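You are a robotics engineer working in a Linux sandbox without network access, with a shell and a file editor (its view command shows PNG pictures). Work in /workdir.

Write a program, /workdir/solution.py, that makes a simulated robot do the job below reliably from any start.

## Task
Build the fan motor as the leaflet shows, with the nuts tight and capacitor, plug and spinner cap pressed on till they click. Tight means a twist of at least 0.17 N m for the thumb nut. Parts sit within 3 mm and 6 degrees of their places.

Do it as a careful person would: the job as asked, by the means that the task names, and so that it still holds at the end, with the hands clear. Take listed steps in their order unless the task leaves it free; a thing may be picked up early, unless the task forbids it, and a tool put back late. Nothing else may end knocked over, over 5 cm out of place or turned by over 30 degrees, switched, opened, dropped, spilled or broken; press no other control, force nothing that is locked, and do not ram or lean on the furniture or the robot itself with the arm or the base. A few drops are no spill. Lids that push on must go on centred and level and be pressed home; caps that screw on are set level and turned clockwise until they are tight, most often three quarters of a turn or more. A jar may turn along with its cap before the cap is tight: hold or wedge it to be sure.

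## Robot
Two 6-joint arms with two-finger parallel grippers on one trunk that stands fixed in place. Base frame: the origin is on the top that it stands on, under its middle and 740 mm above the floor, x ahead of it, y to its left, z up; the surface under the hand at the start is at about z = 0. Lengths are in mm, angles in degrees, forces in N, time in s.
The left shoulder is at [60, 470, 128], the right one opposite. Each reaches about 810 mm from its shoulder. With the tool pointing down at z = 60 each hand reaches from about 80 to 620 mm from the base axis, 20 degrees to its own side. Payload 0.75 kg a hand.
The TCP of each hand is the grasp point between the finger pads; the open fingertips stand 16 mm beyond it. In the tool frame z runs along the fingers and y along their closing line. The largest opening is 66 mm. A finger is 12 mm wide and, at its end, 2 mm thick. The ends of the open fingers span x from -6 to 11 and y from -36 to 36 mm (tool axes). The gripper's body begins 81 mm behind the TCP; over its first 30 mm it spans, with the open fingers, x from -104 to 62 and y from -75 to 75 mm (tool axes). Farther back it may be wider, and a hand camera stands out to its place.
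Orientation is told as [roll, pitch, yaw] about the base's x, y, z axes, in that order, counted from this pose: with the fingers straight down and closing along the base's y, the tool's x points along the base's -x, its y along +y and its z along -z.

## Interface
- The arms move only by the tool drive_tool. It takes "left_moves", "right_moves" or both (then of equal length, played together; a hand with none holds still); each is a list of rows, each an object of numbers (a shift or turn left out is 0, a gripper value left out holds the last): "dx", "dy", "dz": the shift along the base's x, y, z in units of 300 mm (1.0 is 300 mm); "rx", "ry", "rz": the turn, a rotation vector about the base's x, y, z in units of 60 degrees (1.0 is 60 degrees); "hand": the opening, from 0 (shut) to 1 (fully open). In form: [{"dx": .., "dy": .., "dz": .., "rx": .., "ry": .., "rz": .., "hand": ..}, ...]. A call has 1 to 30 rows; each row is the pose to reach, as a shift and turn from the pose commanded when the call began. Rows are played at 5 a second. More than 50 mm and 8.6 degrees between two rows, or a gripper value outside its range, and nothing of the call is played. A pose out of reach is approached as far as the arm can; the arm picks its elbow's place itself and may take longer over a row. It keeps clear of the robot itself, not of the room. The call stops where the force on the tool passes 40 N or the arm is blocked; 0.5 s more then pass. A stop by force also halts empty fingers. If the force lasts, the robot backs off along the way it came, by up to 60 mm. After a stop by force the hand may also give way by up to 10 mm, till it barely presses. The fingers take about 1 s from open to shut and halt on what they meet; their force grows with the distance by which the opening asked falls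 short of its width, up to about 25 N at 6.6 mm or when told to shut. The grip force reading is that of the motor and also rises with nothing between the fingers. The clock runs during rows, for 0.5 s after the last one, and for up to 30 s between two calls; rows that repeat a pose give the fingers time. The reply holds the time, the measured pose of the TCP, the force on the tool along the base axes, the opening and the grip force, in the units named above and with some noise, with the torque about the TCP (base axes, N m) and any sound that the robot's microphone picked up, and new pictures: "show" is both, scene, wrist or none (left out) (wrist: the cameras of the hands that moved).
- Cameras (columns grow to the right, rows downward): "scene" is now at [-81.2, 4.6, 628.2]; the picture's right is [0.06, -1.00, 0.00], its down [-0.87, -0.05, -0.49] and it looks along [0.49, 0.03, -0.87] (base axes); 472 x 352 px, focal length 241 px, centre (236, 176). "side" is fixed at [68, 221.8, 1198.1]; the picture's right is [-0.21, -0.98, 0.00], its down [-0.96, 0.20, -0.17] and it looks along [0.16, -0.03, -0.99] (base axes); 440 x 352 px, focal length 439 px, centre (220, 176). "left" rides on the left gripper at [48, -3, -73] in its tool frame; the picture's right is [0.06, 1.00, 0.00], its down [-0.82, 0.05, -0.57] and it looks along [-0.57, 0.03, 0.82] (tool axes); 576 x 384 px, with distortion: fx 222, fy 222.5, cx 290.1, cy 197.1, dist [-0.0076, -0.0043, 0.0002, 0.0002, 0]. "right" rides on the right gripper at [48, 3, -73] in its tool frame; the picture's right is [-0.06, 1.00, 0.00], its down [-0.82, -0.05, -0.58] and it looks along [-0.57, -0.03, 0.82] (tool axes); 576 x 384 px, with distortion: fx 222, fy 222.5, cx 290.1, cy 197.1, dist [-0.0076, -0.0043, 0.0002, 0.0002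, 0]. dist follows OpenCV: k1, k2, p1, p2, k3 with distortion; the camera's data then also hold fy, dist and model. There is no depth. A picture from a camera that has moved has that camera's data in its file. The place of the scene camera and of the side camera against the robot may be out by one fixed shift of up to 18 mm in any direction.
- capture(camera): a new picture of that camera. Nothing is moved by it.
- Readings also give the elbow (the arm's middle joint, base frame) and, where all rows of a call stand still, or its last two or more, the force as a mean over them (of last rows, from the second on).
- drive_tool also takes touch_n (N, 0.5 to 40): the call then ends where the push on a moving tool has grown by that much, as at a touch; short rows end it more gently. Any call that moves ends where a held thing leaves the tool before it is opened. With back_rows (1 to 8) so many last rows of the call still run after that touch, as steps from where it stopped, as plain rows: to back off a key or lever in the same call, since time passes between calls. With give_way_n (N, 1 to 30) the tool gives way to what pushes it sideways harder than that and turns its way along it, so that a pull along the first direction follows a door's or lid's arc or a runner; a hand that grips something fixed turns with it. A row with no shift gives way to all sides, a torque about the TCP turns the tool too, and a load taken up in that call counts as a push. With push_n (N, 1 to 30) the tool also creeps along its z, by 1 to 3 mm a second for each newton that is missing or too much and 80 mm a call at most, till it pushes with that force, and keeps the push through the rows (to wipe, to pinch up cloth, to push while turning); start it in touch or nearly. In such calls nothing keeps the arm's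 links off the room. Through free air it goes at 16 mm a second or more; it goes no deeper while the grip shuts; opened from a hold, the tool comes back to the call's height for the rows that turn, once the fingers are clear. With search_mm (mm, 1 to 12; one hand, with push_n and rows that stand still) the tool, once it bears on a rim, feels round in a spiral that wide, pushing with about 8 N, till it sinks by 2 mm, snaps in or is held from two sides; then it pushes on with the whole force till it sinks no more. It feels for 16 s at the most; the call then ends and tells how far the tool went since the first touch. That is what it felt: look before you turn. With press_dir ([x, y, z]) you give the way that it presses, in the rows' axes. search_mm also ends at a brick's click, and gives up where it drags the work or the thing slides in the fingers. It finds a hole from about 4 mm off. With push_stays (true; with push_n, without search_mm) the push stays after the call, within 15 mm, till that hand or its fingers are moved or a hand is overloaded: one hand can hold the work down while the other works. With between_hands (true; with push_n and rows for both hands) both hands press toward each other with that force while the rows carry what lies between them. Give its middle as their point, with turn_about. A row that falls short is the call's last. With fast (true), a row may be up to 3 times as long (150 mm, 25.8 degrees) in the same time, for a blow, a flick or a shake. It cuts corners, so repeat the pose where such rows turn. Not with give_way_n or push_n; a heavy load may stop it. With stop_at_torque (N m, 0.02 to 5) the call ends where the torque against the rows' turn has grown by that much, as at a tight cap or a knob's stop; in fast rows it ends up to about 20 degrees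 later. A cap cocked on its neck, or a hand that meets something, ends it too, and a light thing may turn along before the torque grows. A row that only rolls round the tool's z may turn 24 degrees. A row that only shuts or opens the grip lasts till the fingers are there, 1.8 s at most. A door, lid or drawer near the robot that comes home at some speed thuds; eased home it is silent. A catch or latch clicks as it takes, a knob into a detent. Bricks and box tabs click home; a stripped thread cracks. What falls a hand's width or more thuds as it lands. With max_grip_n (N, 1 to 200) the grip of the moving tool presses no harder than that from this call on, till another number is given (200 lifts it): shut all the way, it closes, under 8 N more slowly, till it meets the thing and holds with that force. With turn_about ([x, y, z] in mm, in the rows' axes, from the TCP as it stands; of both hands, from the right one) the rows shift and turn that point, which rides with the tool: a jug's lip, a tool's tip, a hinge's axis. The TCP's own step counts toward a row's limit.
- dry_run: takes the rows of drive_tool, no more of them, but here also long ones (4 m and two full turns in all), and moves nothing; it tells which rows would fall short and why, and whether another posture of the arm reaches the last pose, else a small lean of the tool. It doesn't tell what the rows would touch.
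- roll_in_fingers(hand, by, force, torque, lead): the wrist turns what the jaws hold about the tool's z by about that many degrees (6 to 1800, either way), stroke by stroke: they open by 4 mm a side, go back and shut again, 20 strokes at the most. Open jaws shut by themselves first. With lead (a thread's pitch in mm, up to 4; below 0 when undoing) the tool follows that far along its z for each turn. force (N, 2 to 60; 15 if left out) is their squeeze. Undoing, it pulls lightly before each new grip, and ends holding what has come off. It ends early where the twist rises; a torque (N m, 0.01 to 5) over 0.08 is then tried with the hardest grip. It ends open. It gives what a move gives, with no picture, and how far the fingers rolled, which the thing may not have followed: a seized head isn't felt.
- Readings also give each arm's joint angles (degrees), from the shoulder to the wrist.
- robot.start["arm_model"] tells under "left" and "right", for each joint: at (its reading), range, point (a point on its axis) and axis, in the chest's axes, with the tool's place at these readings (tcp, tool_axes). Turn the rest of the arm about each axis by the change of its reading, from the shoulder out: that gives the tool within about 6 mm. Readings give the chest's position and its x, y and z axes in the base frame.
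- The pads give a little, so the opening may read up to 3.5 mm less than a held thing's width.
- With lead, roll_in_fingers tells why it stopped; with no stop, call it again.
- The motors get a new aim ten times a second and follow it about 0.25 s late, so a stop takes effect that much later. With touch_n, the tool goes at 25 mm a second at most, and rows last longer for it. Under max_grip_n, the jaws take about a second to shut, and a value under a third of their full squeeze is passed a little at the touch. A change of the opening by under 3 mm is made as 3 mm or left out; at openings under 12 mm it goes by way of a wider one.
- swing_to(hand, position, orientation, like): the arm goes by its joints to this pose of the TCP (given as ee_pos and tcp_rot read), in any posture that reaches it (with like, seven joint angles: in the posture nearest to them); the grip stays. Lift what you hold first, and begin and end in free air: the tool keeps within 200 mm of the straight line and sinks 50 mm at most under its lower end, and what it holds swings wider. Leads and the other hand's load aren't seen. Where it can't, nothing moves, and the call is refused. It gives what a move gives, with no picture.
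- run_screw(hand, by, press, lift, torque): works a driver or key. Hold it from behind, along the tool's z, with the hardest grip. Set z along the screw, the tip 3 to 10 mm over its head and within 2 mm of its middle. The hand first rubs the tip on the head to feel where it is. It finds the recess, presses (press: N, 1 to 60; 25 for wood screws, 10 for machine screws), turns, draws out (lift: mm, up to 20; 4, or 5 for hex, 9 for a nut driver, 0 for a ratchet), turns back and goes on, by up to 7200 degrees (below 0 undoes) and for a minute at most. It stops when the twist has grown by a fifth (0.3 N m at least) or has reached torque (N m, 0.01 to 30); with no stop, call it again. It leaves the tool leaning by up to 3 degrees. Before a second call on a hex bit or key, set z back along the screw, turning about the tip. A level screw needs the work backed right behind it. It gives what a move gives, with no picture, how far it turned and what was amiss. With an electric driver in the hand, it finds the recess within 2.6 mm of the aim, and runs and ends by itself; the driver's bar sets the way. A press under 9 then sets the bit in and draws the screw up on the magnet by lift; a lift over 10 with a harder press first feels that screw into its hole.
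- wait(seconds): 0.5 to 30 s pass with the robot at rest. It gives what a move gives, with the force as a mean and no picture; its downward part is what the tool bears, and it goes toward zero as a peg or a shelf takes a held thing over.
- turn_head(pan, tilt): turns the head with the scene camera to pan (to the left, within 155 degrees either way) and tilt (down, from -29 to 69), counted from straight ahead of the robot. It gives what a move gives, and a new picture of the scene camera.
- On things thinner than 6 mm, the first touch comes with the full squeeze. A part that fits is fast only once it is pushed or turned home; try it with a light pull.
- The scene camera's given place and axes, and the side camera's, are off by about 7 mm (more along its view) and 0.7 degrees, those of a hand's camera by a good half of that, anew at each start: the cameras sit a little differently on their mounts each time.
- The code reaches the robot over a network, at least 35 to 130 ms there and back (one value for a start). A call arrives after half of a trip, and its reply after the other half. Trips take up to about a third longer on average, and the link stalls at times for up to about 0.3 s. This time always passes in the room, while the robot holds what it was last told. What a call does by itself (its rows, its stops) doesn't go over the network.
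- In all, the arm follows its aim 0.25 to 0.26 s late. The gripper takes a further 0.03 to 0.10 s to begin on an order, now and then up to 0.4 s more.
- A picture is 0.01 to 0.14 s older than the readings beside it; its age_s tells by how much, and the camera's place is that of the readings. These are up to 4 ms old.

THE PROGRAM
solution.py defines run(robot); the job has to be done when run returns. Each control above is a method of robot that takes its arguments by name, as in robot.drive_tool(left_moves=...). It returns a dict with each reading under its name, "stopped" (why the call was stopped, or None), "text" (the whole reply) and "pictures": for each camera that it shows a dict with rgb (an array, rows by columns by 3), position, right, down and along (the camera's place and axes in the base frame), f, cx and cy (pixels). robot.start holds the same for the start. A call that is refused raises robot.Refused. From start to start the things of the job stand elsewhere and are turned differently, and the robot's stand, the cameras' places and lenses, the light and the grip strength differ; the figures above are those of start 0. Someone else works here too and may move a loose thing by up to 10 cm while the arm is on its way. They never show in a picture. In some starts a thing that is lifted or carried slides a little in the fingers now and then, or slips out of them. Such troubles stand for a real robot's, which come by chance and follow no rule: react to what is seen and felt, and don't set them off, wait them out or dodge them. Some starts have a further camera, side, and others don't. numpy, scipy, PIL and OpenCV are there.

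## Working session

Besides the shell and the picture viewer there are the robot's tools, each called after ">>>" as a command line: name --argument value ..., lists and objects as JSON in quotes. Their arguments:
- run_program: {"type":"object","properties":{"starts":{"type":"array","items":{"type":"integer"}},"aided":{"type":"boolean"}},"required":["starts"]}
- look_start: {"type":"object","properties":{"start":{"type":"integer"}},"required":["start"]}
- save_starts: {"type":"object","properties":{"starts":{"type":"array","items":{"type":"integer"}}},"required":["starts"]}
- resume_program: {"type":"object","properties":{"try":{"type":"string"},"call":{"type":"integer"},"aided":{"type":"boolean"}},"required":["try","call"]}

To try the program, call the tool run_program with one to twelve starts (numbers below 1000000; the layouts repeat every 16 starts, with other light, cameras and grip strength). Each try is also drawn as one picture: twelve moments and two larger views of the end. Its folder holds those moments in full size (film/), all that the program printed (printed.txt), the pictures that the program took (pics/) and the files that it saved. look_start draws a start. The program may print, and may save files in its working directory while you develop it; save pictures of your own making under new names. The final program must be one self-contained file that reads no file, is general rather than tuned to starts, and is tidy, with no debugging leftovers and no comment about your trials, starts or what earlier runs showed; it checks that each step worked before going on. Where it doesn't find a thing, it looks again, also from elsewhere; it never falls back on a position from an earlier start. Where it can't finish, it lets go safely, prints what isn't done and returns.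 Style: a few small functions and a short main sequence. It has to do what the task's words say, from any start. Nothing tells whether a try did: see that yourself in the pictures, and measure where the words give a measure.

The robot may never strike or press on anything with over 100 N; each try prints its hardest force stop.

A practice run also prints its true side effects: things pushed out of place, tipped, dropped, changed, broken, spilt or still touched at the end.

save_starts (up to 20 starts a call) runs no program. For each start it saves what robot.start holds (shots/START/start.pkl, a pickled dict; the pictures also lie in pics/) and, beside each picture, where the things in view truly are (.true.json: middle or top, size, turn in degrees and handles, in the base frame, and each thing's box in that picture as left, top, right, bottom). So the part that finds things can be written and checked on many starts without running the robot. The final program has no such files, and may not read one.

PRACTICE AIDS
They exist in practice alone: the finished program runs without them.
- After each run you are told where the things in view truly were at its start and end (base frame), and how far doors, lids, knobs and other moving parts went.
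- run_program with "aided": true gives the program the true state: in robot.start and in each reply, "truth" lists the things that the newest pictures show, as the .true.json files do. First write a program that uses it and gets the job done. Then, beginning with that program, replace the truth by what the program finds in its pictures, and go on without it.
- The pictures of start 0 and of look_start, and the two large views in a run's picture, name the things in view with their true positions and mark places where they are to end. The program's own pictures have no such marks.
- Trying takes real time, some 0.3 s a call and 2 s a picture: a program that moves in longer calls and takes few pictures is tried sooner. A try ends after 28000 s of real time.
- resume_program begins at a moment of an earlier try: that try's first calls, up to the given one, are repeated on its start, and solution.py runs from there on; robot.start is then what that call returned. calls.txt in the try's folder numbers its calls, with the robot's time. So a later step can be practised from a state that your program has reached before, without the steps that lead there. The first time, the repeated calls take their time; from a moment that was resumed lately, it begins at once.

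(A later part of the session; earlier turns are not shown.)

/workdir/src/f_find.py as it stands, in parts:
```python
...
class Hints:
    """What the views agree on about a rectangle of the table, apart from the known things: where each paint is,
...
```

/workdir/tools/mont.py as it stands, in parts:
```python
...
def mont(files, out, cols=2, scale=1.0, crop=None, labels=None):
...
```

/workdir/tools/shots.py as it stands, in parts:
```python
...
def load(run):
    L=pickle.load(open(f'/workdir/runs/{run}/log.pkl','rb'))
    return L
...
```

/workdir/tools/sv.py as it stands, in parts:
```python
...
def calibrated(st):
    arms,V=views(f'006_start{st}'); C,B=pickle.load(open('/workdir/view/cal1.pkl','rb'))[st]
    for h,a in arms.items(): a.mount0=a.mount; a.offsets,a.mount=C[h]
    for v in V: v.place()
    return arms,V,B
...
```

```bash
cd /workdir; cat tools/dev.py tools/sv.py tools/cal0.py tools/cal2.py tools/det1.py tools/det2.py tools/gt.py
```

```text
import os; os.environ['OPENBLAS_NUM_THREADS']='1'
import sys,pickle,json,glob,time
sys.path.insert(0,'/workdir/tools')
OFFLINE=True
for f in sorted(glob.glob('/workdir/src/*.py')): exec(compile(open(f).read(),f,'exec'))
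from mont import mont
np.set_printoptions(precision=2,suppress=True,linewidth=200)
cv2.setNumThreads(1)
DEG=np.array([1,1,1,57.2958,57.2958,57.2958])
def draw(view,items,scale=2,crop=None,gain=1.3,colours=((0,255,0),(255,0,255),(0,255,255),(255,255,0)),others=(),centre=None,masked=True,labels=None):
    im=cv2.resize(cv2.convertScaleAbs(view.image[...,::-1],alpha=gain),None,fx=scale,fy=scale,interpolation=cv2.INTER_CUBIC); U=[]
    for k,(s,a) in enumerate(items):
        idx=view.outline(s,a,[o for j,o in enumerate(items) if j!=k]+list(others),masked)[0]; uv=(view.project(apply(a,s.points[idx]))+0.5)*scale-0.5; U.append(uv)
        for u,v in uv: cv2.circle(im,(int(u*16),int(v*16)),int(4*scale**.7),colours[k%len(colours)],-1,cv2.LINE_AA,4)
    if crop:
        U=U[0]; c=(view.project(centre)*scale if centre is not None else (U.min(0)+U.max(0))/2 if len(U) else np.array([288,192])*scale); w=int(crop*scale)
        im=cv2.getRectSubPix(im,(w,w),(float(round(c[0]))+.5*(w%2==0),float(round(c[1]))+.5*(w%2==0)))
    im=np.ascontiguousarray(im[::-1,::-1])
    for (s,a),l in zip(items,labels or []):
        u,v=view.project(apply(a,s.middle))*scale; cv2.putText(im,l,(int(im.shape[1]-u)+8,int(im.shape[0]-v)-8),cv2.FONT_HERSHEY_SIMPLEX,.42,(255,255,255),1)
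    return im
def dimfit(make,D,free,sights,spreads=(2,2,1.5,1.5,1,1,.8,.8),spacing=1.5,prior=None,dsig=1.0,masked=True):
    # sights: list of [views, pose, others]
    D=dict(D); D0=dict(D); n=len(free); prior=stiffness(20,10) if prior is None else prior; A0=[s[1] for s in sights]
    for sg in spreads:
        sol=Solid(make(D),spacing); dP=[]
        for k in free:
            for e in (1e-4,-1e-4):
                P=Solid(make({**D,k:D[k]+e}),spacing).points
                if len(P)==len(sol.points): break
            dP.append((P-sol.points)/e)
        N=n+6*len(sights); H=np.zeros((N,N)); b=np.zeros(N); H[:n,:n]=np.eye(n)/dsig**2; b[:n]=[(D0[k]-D[k])/dsig**2 for k in free]; st=[]
        for v,(views,at,others) in enumerate(sights):
            s=slice(n+6*v,n+6*v+6); H[s,s]+=prior; b[s]+=prior@difference(A0[v],at); cols=np.r_[0:n,n+6*v:n+6*v+6]
            for view in views:
                idx,paints=view.outline(sol,at,others,masked)
                if len(idx)==0: continue
                P=apply(at,sol.points[idx]); uv,nn,ln=view.lines(P,sol.tangents[idx]@at[:3,:3].T); off,w=view.match(uv,nn,paints,sg)
                Q=apply(inverse(view.at),P); m=nn*view.lens[0,0]/Q[:,2:]; g=np.c_[m,-(m*Q[:,:2]).sum(1)/Q[:,2]]@view.at[:3,:3].T
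                J=np.c_[np.array([np.sum(g*(d[idx]@at[:3,:3].T),1) for d in dP]).T.reshape(len(idx),n),g,np.cross(P-at[:3,3],g)]; ww=w*ln.clip(0,3)/3/sg**2
                H[np.ix_(cols,cols)]+=J.T@(J*ww[:,None]); b[cols]+=J.T@(ww*off); st.append((w.mean(),np.sqrt((w*off**2).sum()/w.sum())))
        x=np.linalg.solve(H,b)
        for i,k in enumerate(free): D[k]+=x[i]
        for v in range(len(sights)): sights[v][1]=nudged(sights[v][1],x[n+6*v:n+6*v+6])
    sd=np.sqrt(np.diag(np.linalg.inv(H)))[:n]
    print(', '.join(f"{k}={D[k]:.2f}"+(f"(?{s:.1f})" if s>0.2 else '') for k,s in zip(free,sd)),'| w,rms',np.mean(st,0))
    return D
from logs import *
def survey(run):
    L=loadlog(run); out=[]
    for l in open(f'/workdir/runs/{run}/dev.txt'):
        if l.startswith('SHOT'):
            a=l.split(); i=int(a[1]); out.append((i,a[2],L[i][2],l.strip()[5:]))
    return L,out
def views(run):
    L,S=survey(run); arms={h:Arm(Stub(L),h) for h in ('left','right')}; V=[]
    for i,h,o,t in S:
        arms[h].note(o); V.append(View(arms[h],withrgb(o['pictures'][h])))
    for h,a in arms.items():
        a.white=np.median([v.table for v in V if v.arm is a],axis=0)
    for v in V: v.table=v.table_colour(v.arm.white)
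    return arms,V
if __name__=='__main__':
    L,S=survey(sys.argv[1]); idx=[int(i) for i in sys.argv[2:]]
    mont([cv2.imread(S[i][2]['pictures'][S[i][1]]['file'])[::-1,::-1] for i in idx],'view/m.png',3,1,labels=[f'{i}: '+S[i][3] for i in idx])
def calibrated(st):
    arms,V=views(f'006_start{st}'); C,B=pickle.load(open('/workdir/view/cal1.pkl','rb'))[st]
    for h,a in arms.items(): a.mount0=a.mount; a.offsets,a.mount=C[h]
    for v in V: v.place()
    return arms,V,B
def ortho(V,x0,x1,y0,y1,z,px=1):
    g=np.mgrid[x1:x0:-px,y1:y0:-px,z:z+1].transpose(1,2,3,0)[:,:,0]*1.0; S=0; W=1e-9
    for v in V:
        uv=v.project(g); d=g-v.at[:3,3]; r=np.linalg.norm(d,axis=2); w=(v.sample(uv,v.free)*(-d[...,2]/r)**30/(r/300)**6)[...,None]
        S=S+w*v.sample(uv); W=W+w
    im=np.uint8(np.clip(S/W*1.2,0,255))[...,::-1].copy()
    for x in range(int(np.ceil(x0/50)*50),x1,50): cv2.putText(im,str(x),(0,int((x1-x)/px)+4),0,.35,(0,255,0)); cv2.line(im,(22,int((x1-x)/px)),(30,int((x1-x)/px)),(0,255,0))
    for y in range(int(np.ceil(y0/50)*50),y1,50): cv2.putText(im,str(y),(int((y1-y)/px)-10,10),0,.35,(0,255,0)); cv2.line(im,(int((y1-y)/px),12),(int((y1-y)/px),20),(0,255,0))
    return im
def truth(st):
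    T={}
    for f in glob.glob(f'/workdir/shots/{st}/pics/*.true.json'):
        for t in json.load(open(f))['things']: T[(t['name'],tuple(t['centre']))]=t
    return list(T.values())
from sv import *
from scipy.optimize import least_squares
BASE=Solid(base_model(),3)
def findbase(v):
    g=np.mgrid[100:460:4,-50:400:4,15:16].transpose(1,2,3,0)[:,:,0]*1.0
    c=v.colours(v.sample(v.project(g))); d=likeness(c,np.arange(len(PAINT))[:,None,None])/PAINT_SPREADS.prod(1)[:,None,None]
    h=(d[PAINT['plate']]+d[PAINT['grey']])/d.sum(0)*v.sample(v.project(g),v.free); h=cv2.GaussianBlur(np.float32(h),(0,0),12,borderType=cv2.BORDER_CONSTANT); F=[]
    for k in range(3):
        spot=g[np.unravel_index(h.argmax(),h.shape)]*[1,1,0]; h[np.linalg.norm(g-spot,axis=2)<100]=0
        P=[Patch(v,spot+BASE.middle,BASE.radius)]
        poses=np.array([shift(*(spot+[x,y,0]))@turn(Z,a) for x in range(-48,49,8) for y in range(-48,49,8) for a in range(0,360,15)])
        poses=climb(BASE,P,poses,[(40,20,(4,4,0),(0,0,5)),(10,40,2,1.5),(4,60,1.5,1)],lambda p:p)
        F+=[fit(BASE,[v],p,stiffness(10,4),spreads=(4,3,3,2.5,2,1.5,1.2,1,.8,.8)) for p in (poses[0],poses[0]@turn(Z,180))]
    return max(F,key=lambda f:f.share)
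def lock(v,B,wide):
    best=B
    if wide:
        P=[Patch(v,apply(B,BASE.middle),BASE.radius)]
        best=climb(BASE,P,np.array([shift(x,y)@B for x in range(-24,25,6) for y in range(-24,25,6)]),[(10,30,3,2),(4,60,1.5,1)],lambda p:p)[0]
    return fit(BASE,[v],best,stiffness(10,4),spreads=(4,3,3,2.5,2,1.5,1.2,1,.8,.8))
def calib(arm,obs,B,fixed=False,scale=False):
    m0=arm.mount0
    def unpack(x): return x[:6],m0@nudged(np.eye(4),x[6:12]),shift(x[12],x[13])@turn(Z,x[14])
    x0=np.r_[np.zeros(12),B[:2,3],np.degrees(np.arctan2(B[1,0],B[0,0])),0]
    sd=np.r_[.5,.5,.5,2,2,2,[3]*3,np.radians([.5]*3),[.3,.3,.1] if fixed else [50,50,20],.02 if scale else 1e-5]
    W=[np.linalg.cholesky(np.linalg.inv(np.linalg.inv(f.information+stiffness(50,20))+np.linalg.inv(stiffness(.3,.15)))).T for v,rel,f in obs]
    def res(x,raw=False):
        o,m,b=unpack(x); R=[]
        for (v,rel,f),w in zip(obs,W):
            rel=rel.copy(); rel[:3,3]*=1+x[15]
            d=difference(arm.chain(v.read+o)[0]@m@rel,b); R.append(d*DEG if raw else w@d)
        return np.array(R) if raw else np.r_[np.ravel(R),(x-x0)/sd]
    r=least_squares(res,x0,loss='soft_l1',f_scale=2,x_scale=sd.clip(0,3)); arm.offsets,arm.mount,b=unpack(r.x)
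    return b,r.x,res(r.x,True)
def do(st,scale=False,verbose=True):
    arms,V=views(f'006_start{st}'); f=findbase(V[1]); B=f.at
    for h in ('left','right'):
        a=arms[h]; a.mount0=a.mount; obs=[]; VV=[v for v in V if v.arm is a]
        order=sorted(VV,key=lambda v:-v.shows(apply(B,BASE.points)).mean()/np.linalg.norm(v.at[:3,3]-B[:3,3]))
        for v in order:
            v.place()
            if v.shows(apply(B,BASE.points)).mean()<.45: continue
            f=lock(v,B,len(obs)<2)
            if f.share>.33: obs.append((v,inverse(v.at)@f.at,f)); b,x,R=calib(a,obs,B,h=='right',scale); B=b if h=='left' else B
        if verbose: print(st,h,len(obs),'dq',x[:6],'mount',x[6:12]*DEG,'B',x[12:15],'sc %.3f'%x[15],'rms',np.sqrt((R**2).mean(0)),'share',np.mean([o[2].share for o in obs]).round(2))
    for v in V: v.place()
    return arms,V,B
if __name__=='__main__':
    out={}
    for st in (0,1,2,4,5,6,7,8):
        arms,V,B=do(st,len(sys.argv)>1); out[st]=({h:(a.offsets,a.mount) for h,a in arms.items()},B)
    if len(sys.argv)==1: pickle.dump(out,open('view/cal0.pkl','wb'))
from sv import *
O=pickle.load(open('view/obs1.pkl','rb'))
def grav(arm,q):
    T,P,A=arm.chain(q)
    masses=[((P[1]+P[2])/2,0.8,1),((P[2]+P[4])/2,0.75,2),(P[4]+T[:3,2]*90,0.8,4),(P[4]+T[:3,:3]@[-60,0,100],0.15,5)]
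    return np.array([sum(A[j]@np.cross(c-P[j],[0,0,-9.81*m])/1000 for c,m,l in masses if l>=j) for j in range(6)])
def twist(points,axes,at): return np.r_[np.cross(axes,at-points).T,axes.T]
def solve(st,c0=np.zeros(6),csd=1e-4,shsd=1e-4):
    obs,B,P=O[st]; L=loadlog(f'006_start{st}'); arms={h:Arm(Stub(L),h) for h in ('left','right')}; M=[B,P]
    sd=np.r_[np.tile(np.r_[np.radians([1,.7,.7,2,2,2]),3,3,3,np.radians([.3]*3)],2),50,50,1,50,50,1,np.radians(np.ones(6)*csd),[shsd]*3]; x=np.zeros(39); x[30:36]=np.radians(c0); x0=x.copy()
    sh=arms['right'].shoulder.copy()
    for it in range(6):
        H=np.diag(sd**-2.); b=(x0-x)/sd**2; R=[]; arms['right'].shoulder=sh+x[36:39]
        for i,h,read,k,rel,info,share,ln in obs:
            a=arms[h]; o=12*(h=='right'); g=grav(a,read); T,pts,ax=a.chain(read+np.degrees(x[o:o+6]+x[30:36]*g)); cam=T@nudged(a.mount,x[o+6:o+12]); seen=cam@rel
            m=nudged(M[k],np.r_[x[24+3*k:26+3*k],0,0,0,x[26+3*k]]); d=difference(m,seen); J=np.zeros((6,39))
            J[:,o:o+6]=twist(pts,ax,seen[:3,3]); J[:,30:36]=J[:,o:o+6]*g; J[:3,o+6:o+9]=T[:3,:3]; J[:,o+9:o+12]=twist(cam[:3,3],T[:3,:3].T,seen[:3,3]); J[[0,1,5],range(24+3*k,27+3*k)]=-1
            if h=='right': J[:3,36:39]=np.eye(3)
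            W=np.linalg.inv(np.linalg.inv(info+stiffness(50,20))+np.linalg.inv(stiffness(.4,.15))); W=W/(1+d@W@d/(20 if it>1 else 1e3))
            H+=J.T@W@J; b+=J.T@W@d; R.append(np.r_[d*DEG,h=='right',k])
        x+=np.linalg.solve(H,b)
    R=np.array(R); return x,R,np.sqrt(np.diag(np.linalg.inv(H)))
if __name__=='__main__':
  for name,kw in (('plain',{}),('grav',dict(csd=1)),('sh',dict(shsd=5))):
    print(name)
    for st in O:
        x,R,sd=solve(st,**kw); print(st,'L',np.degrees(x[:3]),'R',np.degrees(x[12:15]),'c',np.degrees(x[31:35]),'sh',x[36:],'med',*[np.median(np.abs(R[(R[:,6]==r)&(R[:,7]==k),:3]),axis=0) for r in (0,1) for k in (0,1)])
from sv import *
GROUPS=[(('blue',),0,84,{IMPELLER:1}),(('iron','black','grey'),39,54,{YOKE:1}),(('grey','steel','white'),45,54,{SHIELD:1}),(('red','copper'),0,12,{RED_POLE:2}),(('brass','yellow'),0,9,{YELLOW_POLE:2,NUT:4,SPACER:1}),
 (('white','grey','steel','black','iron'),0,15,{ROTOR:1,BEARING:2,PLUG:1,CAP:1,CAPACITOR:1,COLLAR:1})]
def run(st,verbose):
    arms,V,(B,P)=calibrated(st); V=[v for v in V if v.gap>60]; known=[(BASE,B),(BOARD,P)]; ground=Relief(known); T=truth(st)
    t=time.time(); H=Hints(V,known,(20,-420),(640,720)); t1=time.time()-t; out=[]; H.occ0=H.occupied.copy()
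    for paints,inner,outer,kinds in GROUPS:
        F=[]; n=sum(kinds.values())
        for k,(spot,heat) in zip(range(n+7),H.spots(paints,inner,outer)):
            DBG.clear(); fs=sorted([recognise(kind,V,spot,ground,known) for kind in kinds],key=lambda f:-f.quality); f=fs[0]; c=apply(f.at,f.kind.middle)
            near=min(T,key=lambda t:np.linalg.norm(t['centre']-c))
            if any(np.linalg.norm(apply(g.at,g.kind.middle)-c)<12 and g.quality>f.quality-.02 for g in F): continue
            F=[g for g in F if np.linalg.norm(apply(g.at,g.kind.middle)-c)>=12]+[f]
            if f.quality>.6: H.forget(f.kind,f.at)
            if verbose and n==7: print(f"{spot[:2]} h{heat:.2f} {f.kind.name:12s} q{f.quality:.2f} next {fs[1].kind.name[:5] if len(fs)>1 else ''} {fs[1].quality if len(fs)>1 else 0:.2f} tilt {angle_between(f.at[:3,2],Z):3.0f} |",(near['name'][:9],near['tilt'],(c-near['centre']).round(1)) if np.linalg.norm(near['centre']-c)<15 else '','|',*[np.round(d[2:5],2) for d in DBG if d[0] in (f.kind.name,fs[1].kind.name)])
            if all(sum(g.kind is kind and g.quality>.6 for g in F)>=cnt for kind,cnt in kinds.items()): break
        for kind,cnt in kinds.items():
            for f in sorted([f for f in F if f.kind is kind],key=lambda f:-f.quality)[:cnt]: known.append((f.kind,f.at)); out.append(f); H.forget(f.kind,f.at)
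    print(st,'time',round(t1,1),round(time.time()-t,1)); return V,out,known,H
if __name__=='__main__':
    V,out,known,H=run(int(sys.argv[1]),True)
    ims=[draw(v,[(f.kind,f.at)],scale=3*40/max(40,f.kind.radius*1.3),crop=max(40,f.kind.radius*1.3)*2,centre=apply(f.at,f.kind.middle),gain=1.1) for f in out for v in best_views(V,apply(f.at,f.kind.middle),f.kind.radius,2)]
    mont(ims,'view/m.png',8)
    cv2.imwrite('view/h.png',cv2.resize(np.dstack([H.occ0*255,H.occupied*255,H.bulky*255])[::-1,::-1],None,fx=2,fy=2))
from det1 import *
from gt import seeds
for st in map(int,sys.argv[1:]):
    V,out,known,H=run(st,False); T=seeds(st); line=''
    for f in out:
        c=apply(f.at,f.kind.middle); m=[t for t in T if t[0] is f.kind and np.linalg.norm(t[1]-c[:2])<12]; t=angle_between(f.at[:3,2],Z); t=min(t,180-t) if len(f.kind.alike) in (6,8,48) else t
        line+=f" {f.kind.name[:5]} {f.quality:.2f}"+('' if m and (m[0][2] is None or abs(m[0][2]-t)<12) else f'(TILT {t:.0f} vs {m[0][2]})' if m else f'(FALSE {c[:2].round()})')
    print(st,len(out),line)
from sv import *
K={'motor bearing':BEARING,'stator yoke':YOKE,'red wound pole':RED_POLE,'yellow wound pole':YELLOW_POLE,'rotor':ROTOR,'brass spacer':SPACER,'front end shield':SHIELD,'thumb nut':NUT,'drive collar':COLLAR,'fan impeller':IMPELLER}
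M={0:[(236,-282),(368,-246),(137,-160)],1:[(138,58),(296,-245),(390,-300)],2:[(365,-4),(433,-172),(135,-205)],4:[(108,-122),(222,5),(250,-193)],5:[None,(278,-148),(419,170)],6:[(220,18),(135,90),(218,-194)],7:[(105,70),(467,-297),(305,-15)],8:[(410,-95),(268,-220),(478,-242)]}
def seeds(st): return [(K[t['name']],t['centre'][:2],t['tilt']) for t in truth(st) if t['name'] in K]+[(k,p,None) for k,p in zip((PLUG,CAP,CAPACITOR),M[st]) if p]
if __name__=='__main__':
  for st in map(int,sys.argv[1:]):
    arms,V,(B,P)=calibrated(st); V=[v for v in V if v.gap>60]; known=[(BASE,B),(BOARD,P)]; ground=Relief(known); out=[]; line=''
    for kind,p,tilt in seeds(st):
        f=recognise(kind,V,np.r_[p,0.],ground,known); t=angle_between(f.at[:3,2],Z); t=min(t,180-t) if len(kind.alike) in (6,8,48) else t
        ok=(abs(t-tilt)<12 if tilt is not None else f.quality>.5); out.append((kind.name,f.at,f.quality,ok)); line+=f" {kind.name[:7]} {f.quality:.2f}"+('' if ok else f'(BAD {t:.0f} vs {tilt})')
    print(st,line); pickle.dump(out,open(f'view/gt{st}.pkl','wb'))
```

```bash
cd /workdir; cat tools/devlog.py tools/mk.sh tools/fake.py tools/dry.py tools/logs.py exp/e5.py; ls runs runs/006_start0 runs/006_start0/pics | head -80
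```

```text
# ---- dev only
import pickle as _pickle, time as _time, traceback as _tb
class Logged:
    def __init__(s, robot):
        s.r = robot; s.start = robot.start; s.Refused = robot.Refused; s.f = open('log.pkl', 'wb'); s.n = 0; s.dump('start', {}, robot.start)
    def dump(s, name, kw, o):
        o = dict(o); o['pictures'] = {k: {a: b for a, b in v.items() if a != 'rgb'} for k, v in o.get('pictures', {}).items()}
        _pickle.dump((name, kw, o), s.f); s.f.flush()
    def __getattr__(s, name):
        def call(**kw):
            o = getattr(s.r, name)(**kw); s.n += 1; s.dump(name, kw, o); return o
        return call
_LOG = open('dev.txt', 'w') if not globals().get('OFFLINE') else None
def log(*a):
    print(*a, file=_LOG, flush=True)
np.set_printoptions(precision=2, suppress=True, linewidth=220)
DEG = np.array([1, 1, 1, 57.2958, 57.2958, 57.2958])
#!/bin/bash
# usage: mk.sh exp/e4.py src files...
cd /workdir; e=$1; shift; cat "$@" tools/devlog.py $e > solution.py
# crude kinematic stand-in for catching programming errors
from dev import *
class Refused(Exception): pass
class Fake:
    Refused=Refused
    def __init__(s,start=0):
        s.start=pickle.load(open(f'/workdir/shots/{start}/start.pkl','rb')); s.o=dict(s.start); s.t=0; s.n=0; s.pics=0
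        s.c={h:read_pose(s.start,h) for h in ('left','right')}; s.arms={h:Arm(s,h) for h in s.c}
    def out(s,show=None):
        s.n+=1
        for h,c in s.c.items():
            s.o[h+'_ee_pos']=c[:3,3].tolist(); s.o[h+'_tcp_rot']=Rotation.from_matrix((c@FINGERS_DOWN)[:3,:3]).as_euler('xyz',degrees=True).tolist()
        s.o['time_s']=s.t; s.o['stopped']=None; s.pics+=show not in (None,'none'); return dict(s.o)
    def drive_tool(s,show=None,**kw):
        for h in s.c:
            rows=kw.get(h+'_moves')
            if rows is None: continue
            assert 1<=len(rows)<=30; last=c0=s.c[h]
            for r in rows:
                p=nudged(c0,np.array([r.get(k,0) for k in ('dx','dy','dz','rx','ry','rz')])*np.repeat([300,np.pi/3],3)); d=difference(p,last); last=p
                assert np.linalg.norm(d[:3])<=50 and np.degrees(np.linalg.norm(d[3:]))<=8.6,d
                q,ok=s.arms[h].solve(p)
                if not ok: print('call',s.n,h,'out of reach',p[:3,3],q)
                if 'hand' in r: s.o[h+'_finger_gap']=66*r['hand']
            s.c[h]=last; s.t+=len(rows)*.2+.5
        return s.out(show)
    def swing_to(s,hand,position,orientation,**k):
        s.c[hand]=read_pose({hand+'_ee_pos':position,hand+'_tcp_rot':orientation},hand); return s.out()
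    def __getattr__(s,name): return lambda **k:s.out('x' if name=='capture' else None)
from fake import *
os.makedirs('/tmp/dry',exist_ok=True); src=open('/workdir/solution.py').read(); os.chdir('/tmp/dry'); G={}; exec(compile(src,'solution.py','exec'),G); r=Fake(int(sys.argv[1]) if len(sys.argv)>1 else 0); G['run'](r); print('calls',r.n,'pics',r.pics,'t',r.t)
from dev import *
def loadlog(run):
    f=open(f'/workdir/runs/{run}/log.pkl','rb'); L=[]
    while True:
        try: L.append(pickle.load(f))
        except (EOFError,pickle.UnpicklingError): break
    for cam in ('left','right','scene','side'):
        fs=sorted(glob.glob(f'/workdir/runs/{run}/pics/*_{cam}.png'),key=lambda f:int(os.path.basename(f).split('_')[0]))
        ps=[l[2]['pictures'][cam] for l in L if cam in l[2]['pictures']]
        for p,f in zip(ps,fs): p['file']=f
    return L
def withrgb(p): return dict(p,rgb=np.ascontiguousarray(cv2.imread(p['file'])[...,::-1]))
def full(o): return dict(o,pictures={k:withrgb(p) for k,p in o['pictures'].items() if 'file' in p})
class Stub:
    def __init__(s,L): s.start=L[0][2]
def hand_pose(p, yaw=0, tilt=0): return shift(*p) @ turn(Z, yaw) @ turn(Y, -tilt) @ FINGERS_DOWN
def run(robot):
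    r = Logged(robot); L, R = Arm(r, 'left'), Arm(r, 'right')
    def shot(a, p, yaw, tilt, **k):
        g = hand_pose(p, yaw, tilt); assert a.solve(g)[1], (p, a.solve(g)); a.move(g, show='wrist', hold=1, **k); log('SHOT', r.n, a.side, p, yaw, tilt, a.reply['stopped'])
    R.move(hand_pose([250, -350, 250], 30))
    for v in (([160, 170, 230], 0, -10), ([300, 170, 230], 0, -5), ([410, 200, 220], 0, 5), ([300, 40, 200], 0, 5), ([160, 20, 210], 0, 0),
              ([250, 100, 210], -90, 10), ([300, 230, 200], -90, 20), ([300, 80, 200], 90, 0), ([380, 170, 200], 170 - 360, 0), ([330, 230, 200], -45, 25), ([330, 470, 230], 0, -5), ([260, 340, 230], 0, -5)):
        shot(L, *v)
    for g in (33, 8): L.move(L.tool, opening=g, hold=4, show='wrist'); log('SHOT', r.n, 'left', g)
    L.move(hand_pose([250, 400, 260], -30), opening=66)
    for v in (([160, -200, 230], 0, -10), ([300, -200, 230], 0, -5), ([410, -220, 220], 0, 5), ([300, -40, 200], 0, 5), ([160, -20, 210], 0, 0),
              ([280, 0, 200], 90, 15), ([290, 60, 190], 80, 30), ([230, 30, 190], 45, 25), ([330, -30, 190], 130, 15), ([240, -30, 190], -60, 0), ([300, -200, 200], -90, 0)):
        shot(R, *v)
    for g in (33, 8): R.move(R.tool, opening=g, hold=4, show='wrist'); log('SHOT', r.n, 'right', g)
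runs:
002_start0
003_start0
004_start0
004_start1
004_start2
004_start4
004_start5
004_start6
005_start0
005_start1
006_start0
006_start1
006_start2
006_start4
006_start5
006_start6
006_start7
006_start8

runs/006_start0:
calls.txt
dev.txt
film
film.png
log.pkl
pics
printed.txt
solution.py

runs/006_start0/pics:
000_left.json
000_left.png
000_right.json
000_right.png
000_scene.json
000_scene.png
000_side.json
000_side.png
002_left.json
002_left.png
003_left.json
003_left.png
005_left.json
005_left.png
006_left.json
006_left.png
007_left.json
007_left.png
009_left.json
009_left.png
010_left.json
010_left.png
013_left.json
013_left.png
016_left.json
016_left.png
018_left.json
018_left.png
019_left.json
019_left.png
021_left.json
021_left.png
022_left.json
022_left.png
023_left.json
023_left.png
026_right.json
026_right.png
027_right.json
027_right.png
029_right.json
029_right.png
030_right.json
030_right.png
031_right.json
031_right.png
033_right.json
033_right.png
034_right.json
```

View /workdir/start0/pics/000_side.png

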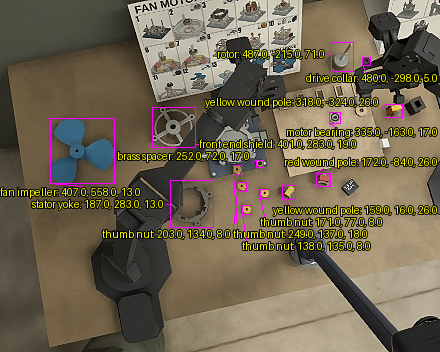

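View /workdir/start0/pics/000_scene.png

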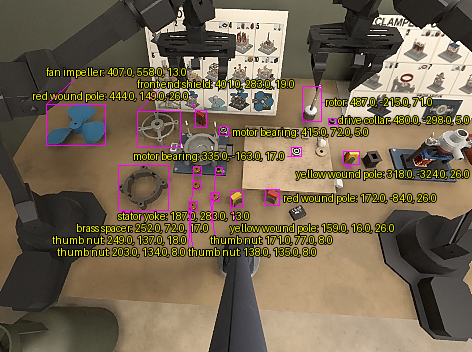

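```bash
cd /workdir; python3 tools/sv.py 006_start0 1 2 5 6 15 16 && python3 - <<'E'
import json,glob
for st in (0,7):
    T={}
    for f in glob.glob(f'/workdir/shots/{st}/pics/*.true.json'):
        for t in json.load(open(f))['things']: T[(t['name'],tuple(t['centre']))]=t
    print(st,[ (t['name'],t['centre'],t.get('size')) for t in T.values()][:20])
E
```

```text
0 [('motor bearing', [335.0, -163.0, 17.0], [30.0, 30.0, 9.0]), ('stator yoke', [187.0, 283.0, 13.0], [104.0, 104.0, 26.0]), ('red wound pole', [444.0, 149.0, 26.0], [28.0, 28.0, 51.0]), ('yellow wound pole', [318.0, -324.0, 26.0], [28.0, 28.0, 51.0]), ('red wound pole', [172.0, -84.0, 26.0], [28.0, 28.0, 51.0]), ('yellow wound pole', [159.0, 16.0, 26.0], [28.0, 28.0, 51.0]), ('rotor', [487.0, -215.0, 71.0], [42.0, 42.0, 142.0]), ('brass spacer', [252.0, 72.0, 17.0], [18.0, 18.0, 14.0]), ('motor bearing', [415.0, 72.0, 5.0], [30.0, 30.0, 9.0]), ('front end shield', [401.0, 283.0, 19.0], [105.0, 105.0, 39.0]), ('drive collar', [480.0, -298.0, 5.0], [22.0, 22.0, 10.0]), ('fan impeller', [407.0, 558.0, 13.0], [175.0, 187.0, 26.0]), ('thumb nut', [171.0, 77.0, 8.0], [23.0, 23.0, 15.0]), ('thumb nut', [249.0, 137.0, 18.0], [23.0, 23.0, 15.0]), ('thumb nut', [138.0, 135.0, 8.0], [23.0, 23.0, 15.0]), ('thumb nut', [203.0, 134.0, 8.0], [23.0, 23.0, 15.0])]
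7 [('motor bearing', [186.0, 153.0, 5.0], [30.0, 30.0, 9.0]), ('stator yoke', [189.0, 313.0, 13.0], [104.0, 104.0, 26.0]), ('red wound pole', [176.0, -234.0, 26.0], [28.0, 28.0, 51.0]), ('yellow wound pole', [241.0, -126.0, 38.0], [28.0, 28.0, 51.0]), ('red wound pole', [264.0, 33.0, 26.0], [28.0, 28.0, 51.0]), ('yellow wound pole', [317.0, -219.0, 38.0], [28.0, 28.0, 51.0]), ('rotor', [110.0, -28.0, 21.0], [42.0, 42.0, 142.0]), ('brass spacer', [142.0, -134.0, 7.0], [18.0, 18.0, 14.0]), ('motor bearing', [232.0, -196.0, 17.0], [30.0, 30.0, 9.0]), ('front end shield', [351.0, 312.0, 19.0], [105.0, 105.0, 39.0]), ('drive collar', [228.0, 172.0, 11.0], [22.0, 22.0, 10.0]), ('fan impeller', [351.0, 557.0, 13.0], [175.0, 187.0, 26.0]), ('thumb nut', [166.0, 94.0, 8.0], [23.0, 23.0, 15.0]), ('thumb nut', [359.0, -136.0, 20.0], [23.0, 23.0, 15.0]), ('thumb nut', [432.0, -326.0, 8.0], [23.0, 23.0, 15.0]), ('thumb nut', [450.0, -25.0, 8.0], [23.0, 23.0, 15.0])]
```

View /workdir/view/m.png

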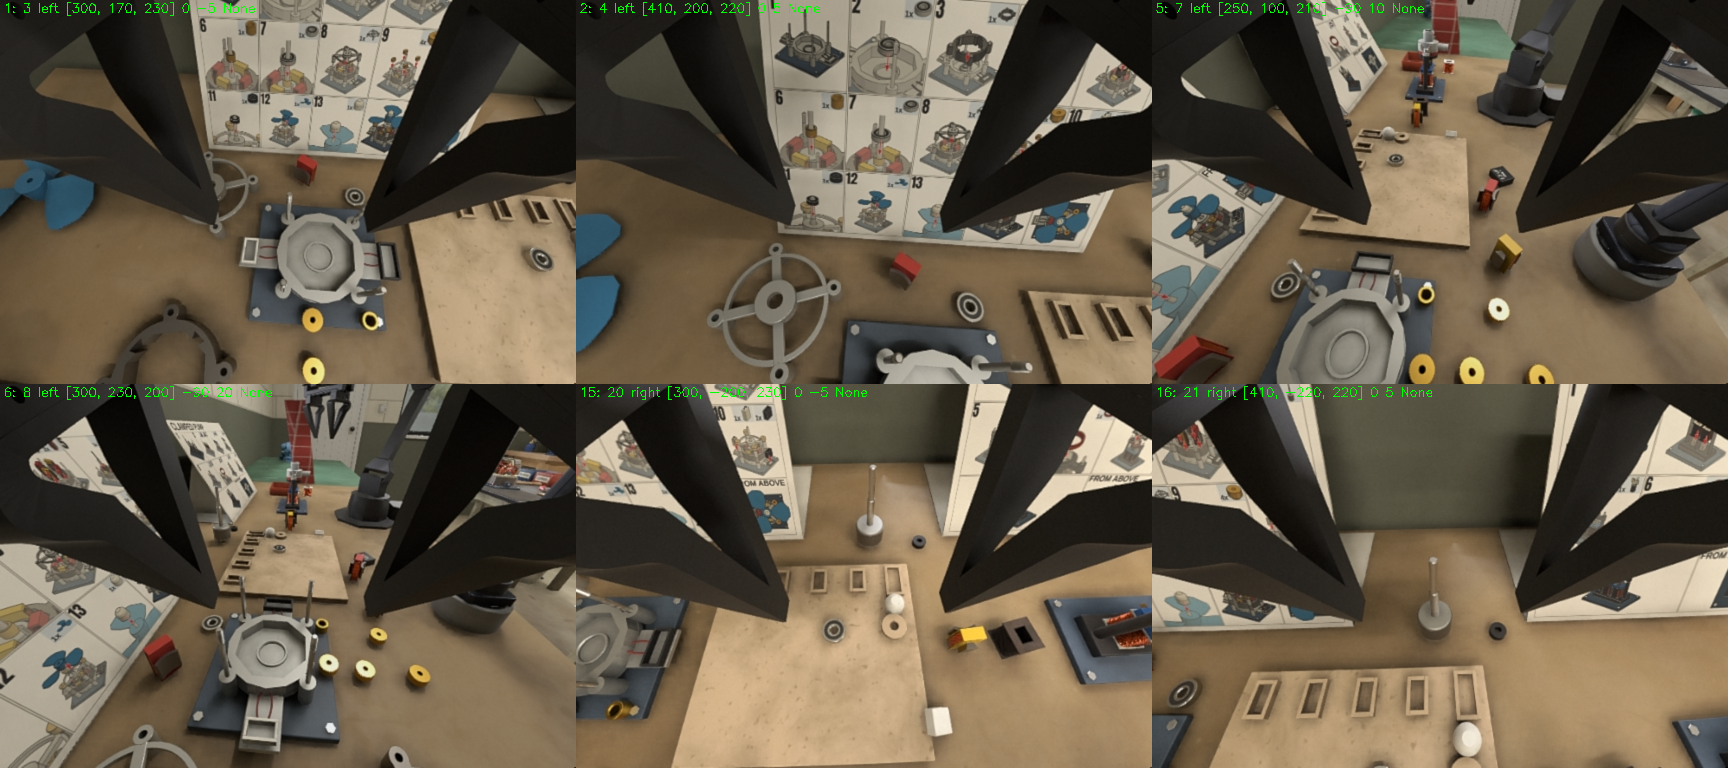

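```bash
cd /workdir; cat tools/cal1.py tools/cal3.py; python3 - <<'E'
import pickle,numpy as np
np.set_printoptions(precision=1,suppress=True,linewidth=200)
for st in (0,1,2,4,5,6,7,8,9,10,11,12,13,14,15):
    s=pickle.load(open(f'/workdir/shots/{st}/start.pkl','rb'))
    print(st,s['left_ee_pos'],s['right_ee_pos'],s['head pan, tilt'],list(s['pictures']),np.array(s['arm_model']['left']['point'][1])+s['chest position'],np.array(s['arm_model']['right']['point'][1])+s['chest position'], np.array(s['pictures']['scene']['position']))
E
```

```text
from sv import *
import cal0
BASE=Solid(base_model(),3); BOARD=Solid(board_model(),3)
def lock(S,v,B,wide):
    best=B
    if wide:
        P=[Patch(v,apply(B,S.middle),S.radius)]
        best=climb(S,P,np.array([shift(x,y)@B for x in range(-24,25,6) for y in range(-24,25,6)]),[(10,30,3,2),(4,60,1.5,1)],lambda p:p)[0]
    return fit(S,[v],best,stiffness(10,3),spreads=(5,4,3,3,2.5,2,1.5,1.2,1,.8,.8))
C={0:(316,-138,0),1:(324,-133,0),2:(267,-192,2.5),4:(312,-87,0),5:(318,-37,0),6:(325,-160,0),7:(312,-138,0),8:(365,-88,0)}
out={}
for st,c in C.items():
    arms,V,B=calibrated(st); obs=[]; P=shift(*c[:2])@turn(Z,c[2])
    for i,v in enumerate(V):
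        for k,(S,at) in enumerate(((BASE,B),(BOARD,P))):
            if v.shows(apply(at,S.points)).mean()<.4: continue
            f=lock(S,v,at,False)
            if f.share>.3: obs.append((i,v.arm.side,v.read,k,inverse(v.at)@f.at,f.information,f.share,f.length))
    out[st]=(obs,B,P); print(st,[(o[0],o[3],round(o[6],2)) for o in obs if o[3]==1].__repr__().replace('np.float64',''))
pickle.dump(out,open('view/obs1.pkl','wb'))
from cal2 import *
out={}
for st in O:
    x,R,sd=solve(st); L=loadlog(f'006_start{st}'); C={}
    for h,o in (('left',0),('right',12)): a=Arm(Stub(L),h); C[h]=(np.degrees(x[o:o+6]),nudged(a.mount,x[o+6:o+12]))
    out[st]=(C,[nudged(O[st][1+k],np.r_[x[24+3*k:26+3*k],0,0,0,x[26+3*k]]) for k in (0,1)])
pickle.dump(out,open('view/cal1.pkl','wb'))
0 [340.1, 102.3, 258.5] [307.2, -176.4, 301.9] [3.3, 60.5] ['scene', 'right', 'left', 'side'] [ 60.1 470.1 127.9] [  60.1 -469.9  127.9] [-81.2   4.6 628.2]
1 [340.1, 100.8, 258.1] [321.0, -149.9, 258.8] [8.0, 62.0] ['scene', 'right', 'left', 'side'] [ 60.1 470.  128. ] [  60.1 -470.   128. ] [-84.1  10.7 626.2]
2 [342.8, 91.7, 258.3] [312.6, -278.6, 327.8] [15.9, 64.5] ['scene', 'right', 'left', 'side'] [ 60.  470.1 127.9] [  60.  -469.9  127.9] [-90.2  19.9 623. ]
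4 [330.0, 128.9, 258.2] [340.7, -97.6, 258.4] [8.8, 61.2] ['scene', 'right', 'left', 'side'] [ 60.  469.9 128.1] [  60.  -470.1  128.1] [-83.   11.9 627.2]
5 [353.8, 350.1, 303.2] [300.3, -469.8, 326.4] [23.3, 63.0] ['scene', 'right', 'left', 'side'] [ 59.9 469.9 128.1] [  59.9 -470.1  128.1] [-91.1  29.7 624.9]
6 [337.8, 108.3, 258.5] [319.6, -152.9, 259.4] [13.2, 61.5] ['scene', 'right', 'left', 'side'] [ 60.  470.1 128. ] [  60.  -469.9  128. ] [-84.6  17.7 626.8]
7 [308.3, 173.9, 259.6] [396.4, -470.9, 254.7] [17.2, 58.3] ['scene', 'right', 'left', 'side'] [ 60.1 470.1 128.1] [  60.1 -469.9  128.1] [-81.4  24.3 631.3]
8 [312.6, 167.1, 259.1] [334.2, -117.6, 259.0] [8.6, 50.3] ['scene', 'right', 'left', 'side'] [ 60.1 470.1 128.1] [  60.1 -469.9  128.1] [-67.6  14.  643.6]
9 [311.7, 168.6, 259.5] [341.3, -95.5, 258.4] [14.1, 64.4] ['scene', 'right', 'left', 'side'] [ 60. 470. 128.] [  60. -470.  128.] [-89.3  17.7 623.1]
10 [344.0, 86.4, 258.5] [310.4, -171.1, 259.7] [15.1, 67.5] ['scene', 'right', 'left', 'side'] [ 59.9 469.9 128.2] [  59.9 -470.1  128.2] [-94.8  17.6 619.2]
11 [345.8, 78.7, 257.5] [299.4, -189.4, 259.1] [15.4, 64.3] ['scene', 'right', 'left', 'side'] [ 60.  469.9 128. ] [  60.  -470.1  128. ] [-89.7  19.3 623.2]
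12 [345.6, 235.8, 259.7] [334.9, -114.5, 257.8] [19.0, 63.9] ['scene', 'right', 'left', 'side'] [ 60.  470.  127.9] [  60.  -470.   127.9] [-90.5  24.  623.6]
13 [342.3, 94.2, 258.1] [301.9, -185.2, 259.7] [13.5, 64.5] ['scene', 'right', 'left', 'side'] [ 60.1 469.8 127.8] [  60.1 -470.2  127.8] [-89.3  16.9 623. ]
14 [396.1, 470.5, 256.2] [349.6, -435.3, 260.6] [8.8, 52.8] ['scene', 'right', 'left', 'side'] [ 59.8 469.9 127.9] [  59.8 -470.1  127.9] [-71.   13.8 639.5]
15 [339.5, 245.5, 259.2] [279.2, -77.5, 286.8] [9.5, 62.1] ['scene', 'right', 'left', 'side'] [ 60.  470.  128.1] [  60.  -470.   128.1] [-84.6  12.6 626. ]
```

```bash
cd /workdir; cat > tools/occ.py <<'E'
from sv import *
ims=[]
for st in (0,1,2,4,5,6,7,8):
    arms,V,(B,P)=calibrated(st); V=[v for v in V if v.gap>60]; known=[(BASE,B),(BOARD,P)]
    t=time.time(); H=Hints(V,known,(20,-480),(640,720)); print(time.time()-t)
    ims.append(np.ascontiguousarray(np.dstack([H.occupied*255,H.occupied*255,(H.occupied-H.bulky)*255])[::-1,::-1]))
mont(ims,'view/m.png',4,1)
E
python3 tools/occ.py
```

```text
1.84718656539917
1.2781391143798828
1.1483843326568604
1.2327995300292969
1.2867183685302734
1.5378119945526123
1.3927075862884521
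1.3865501880645752
```

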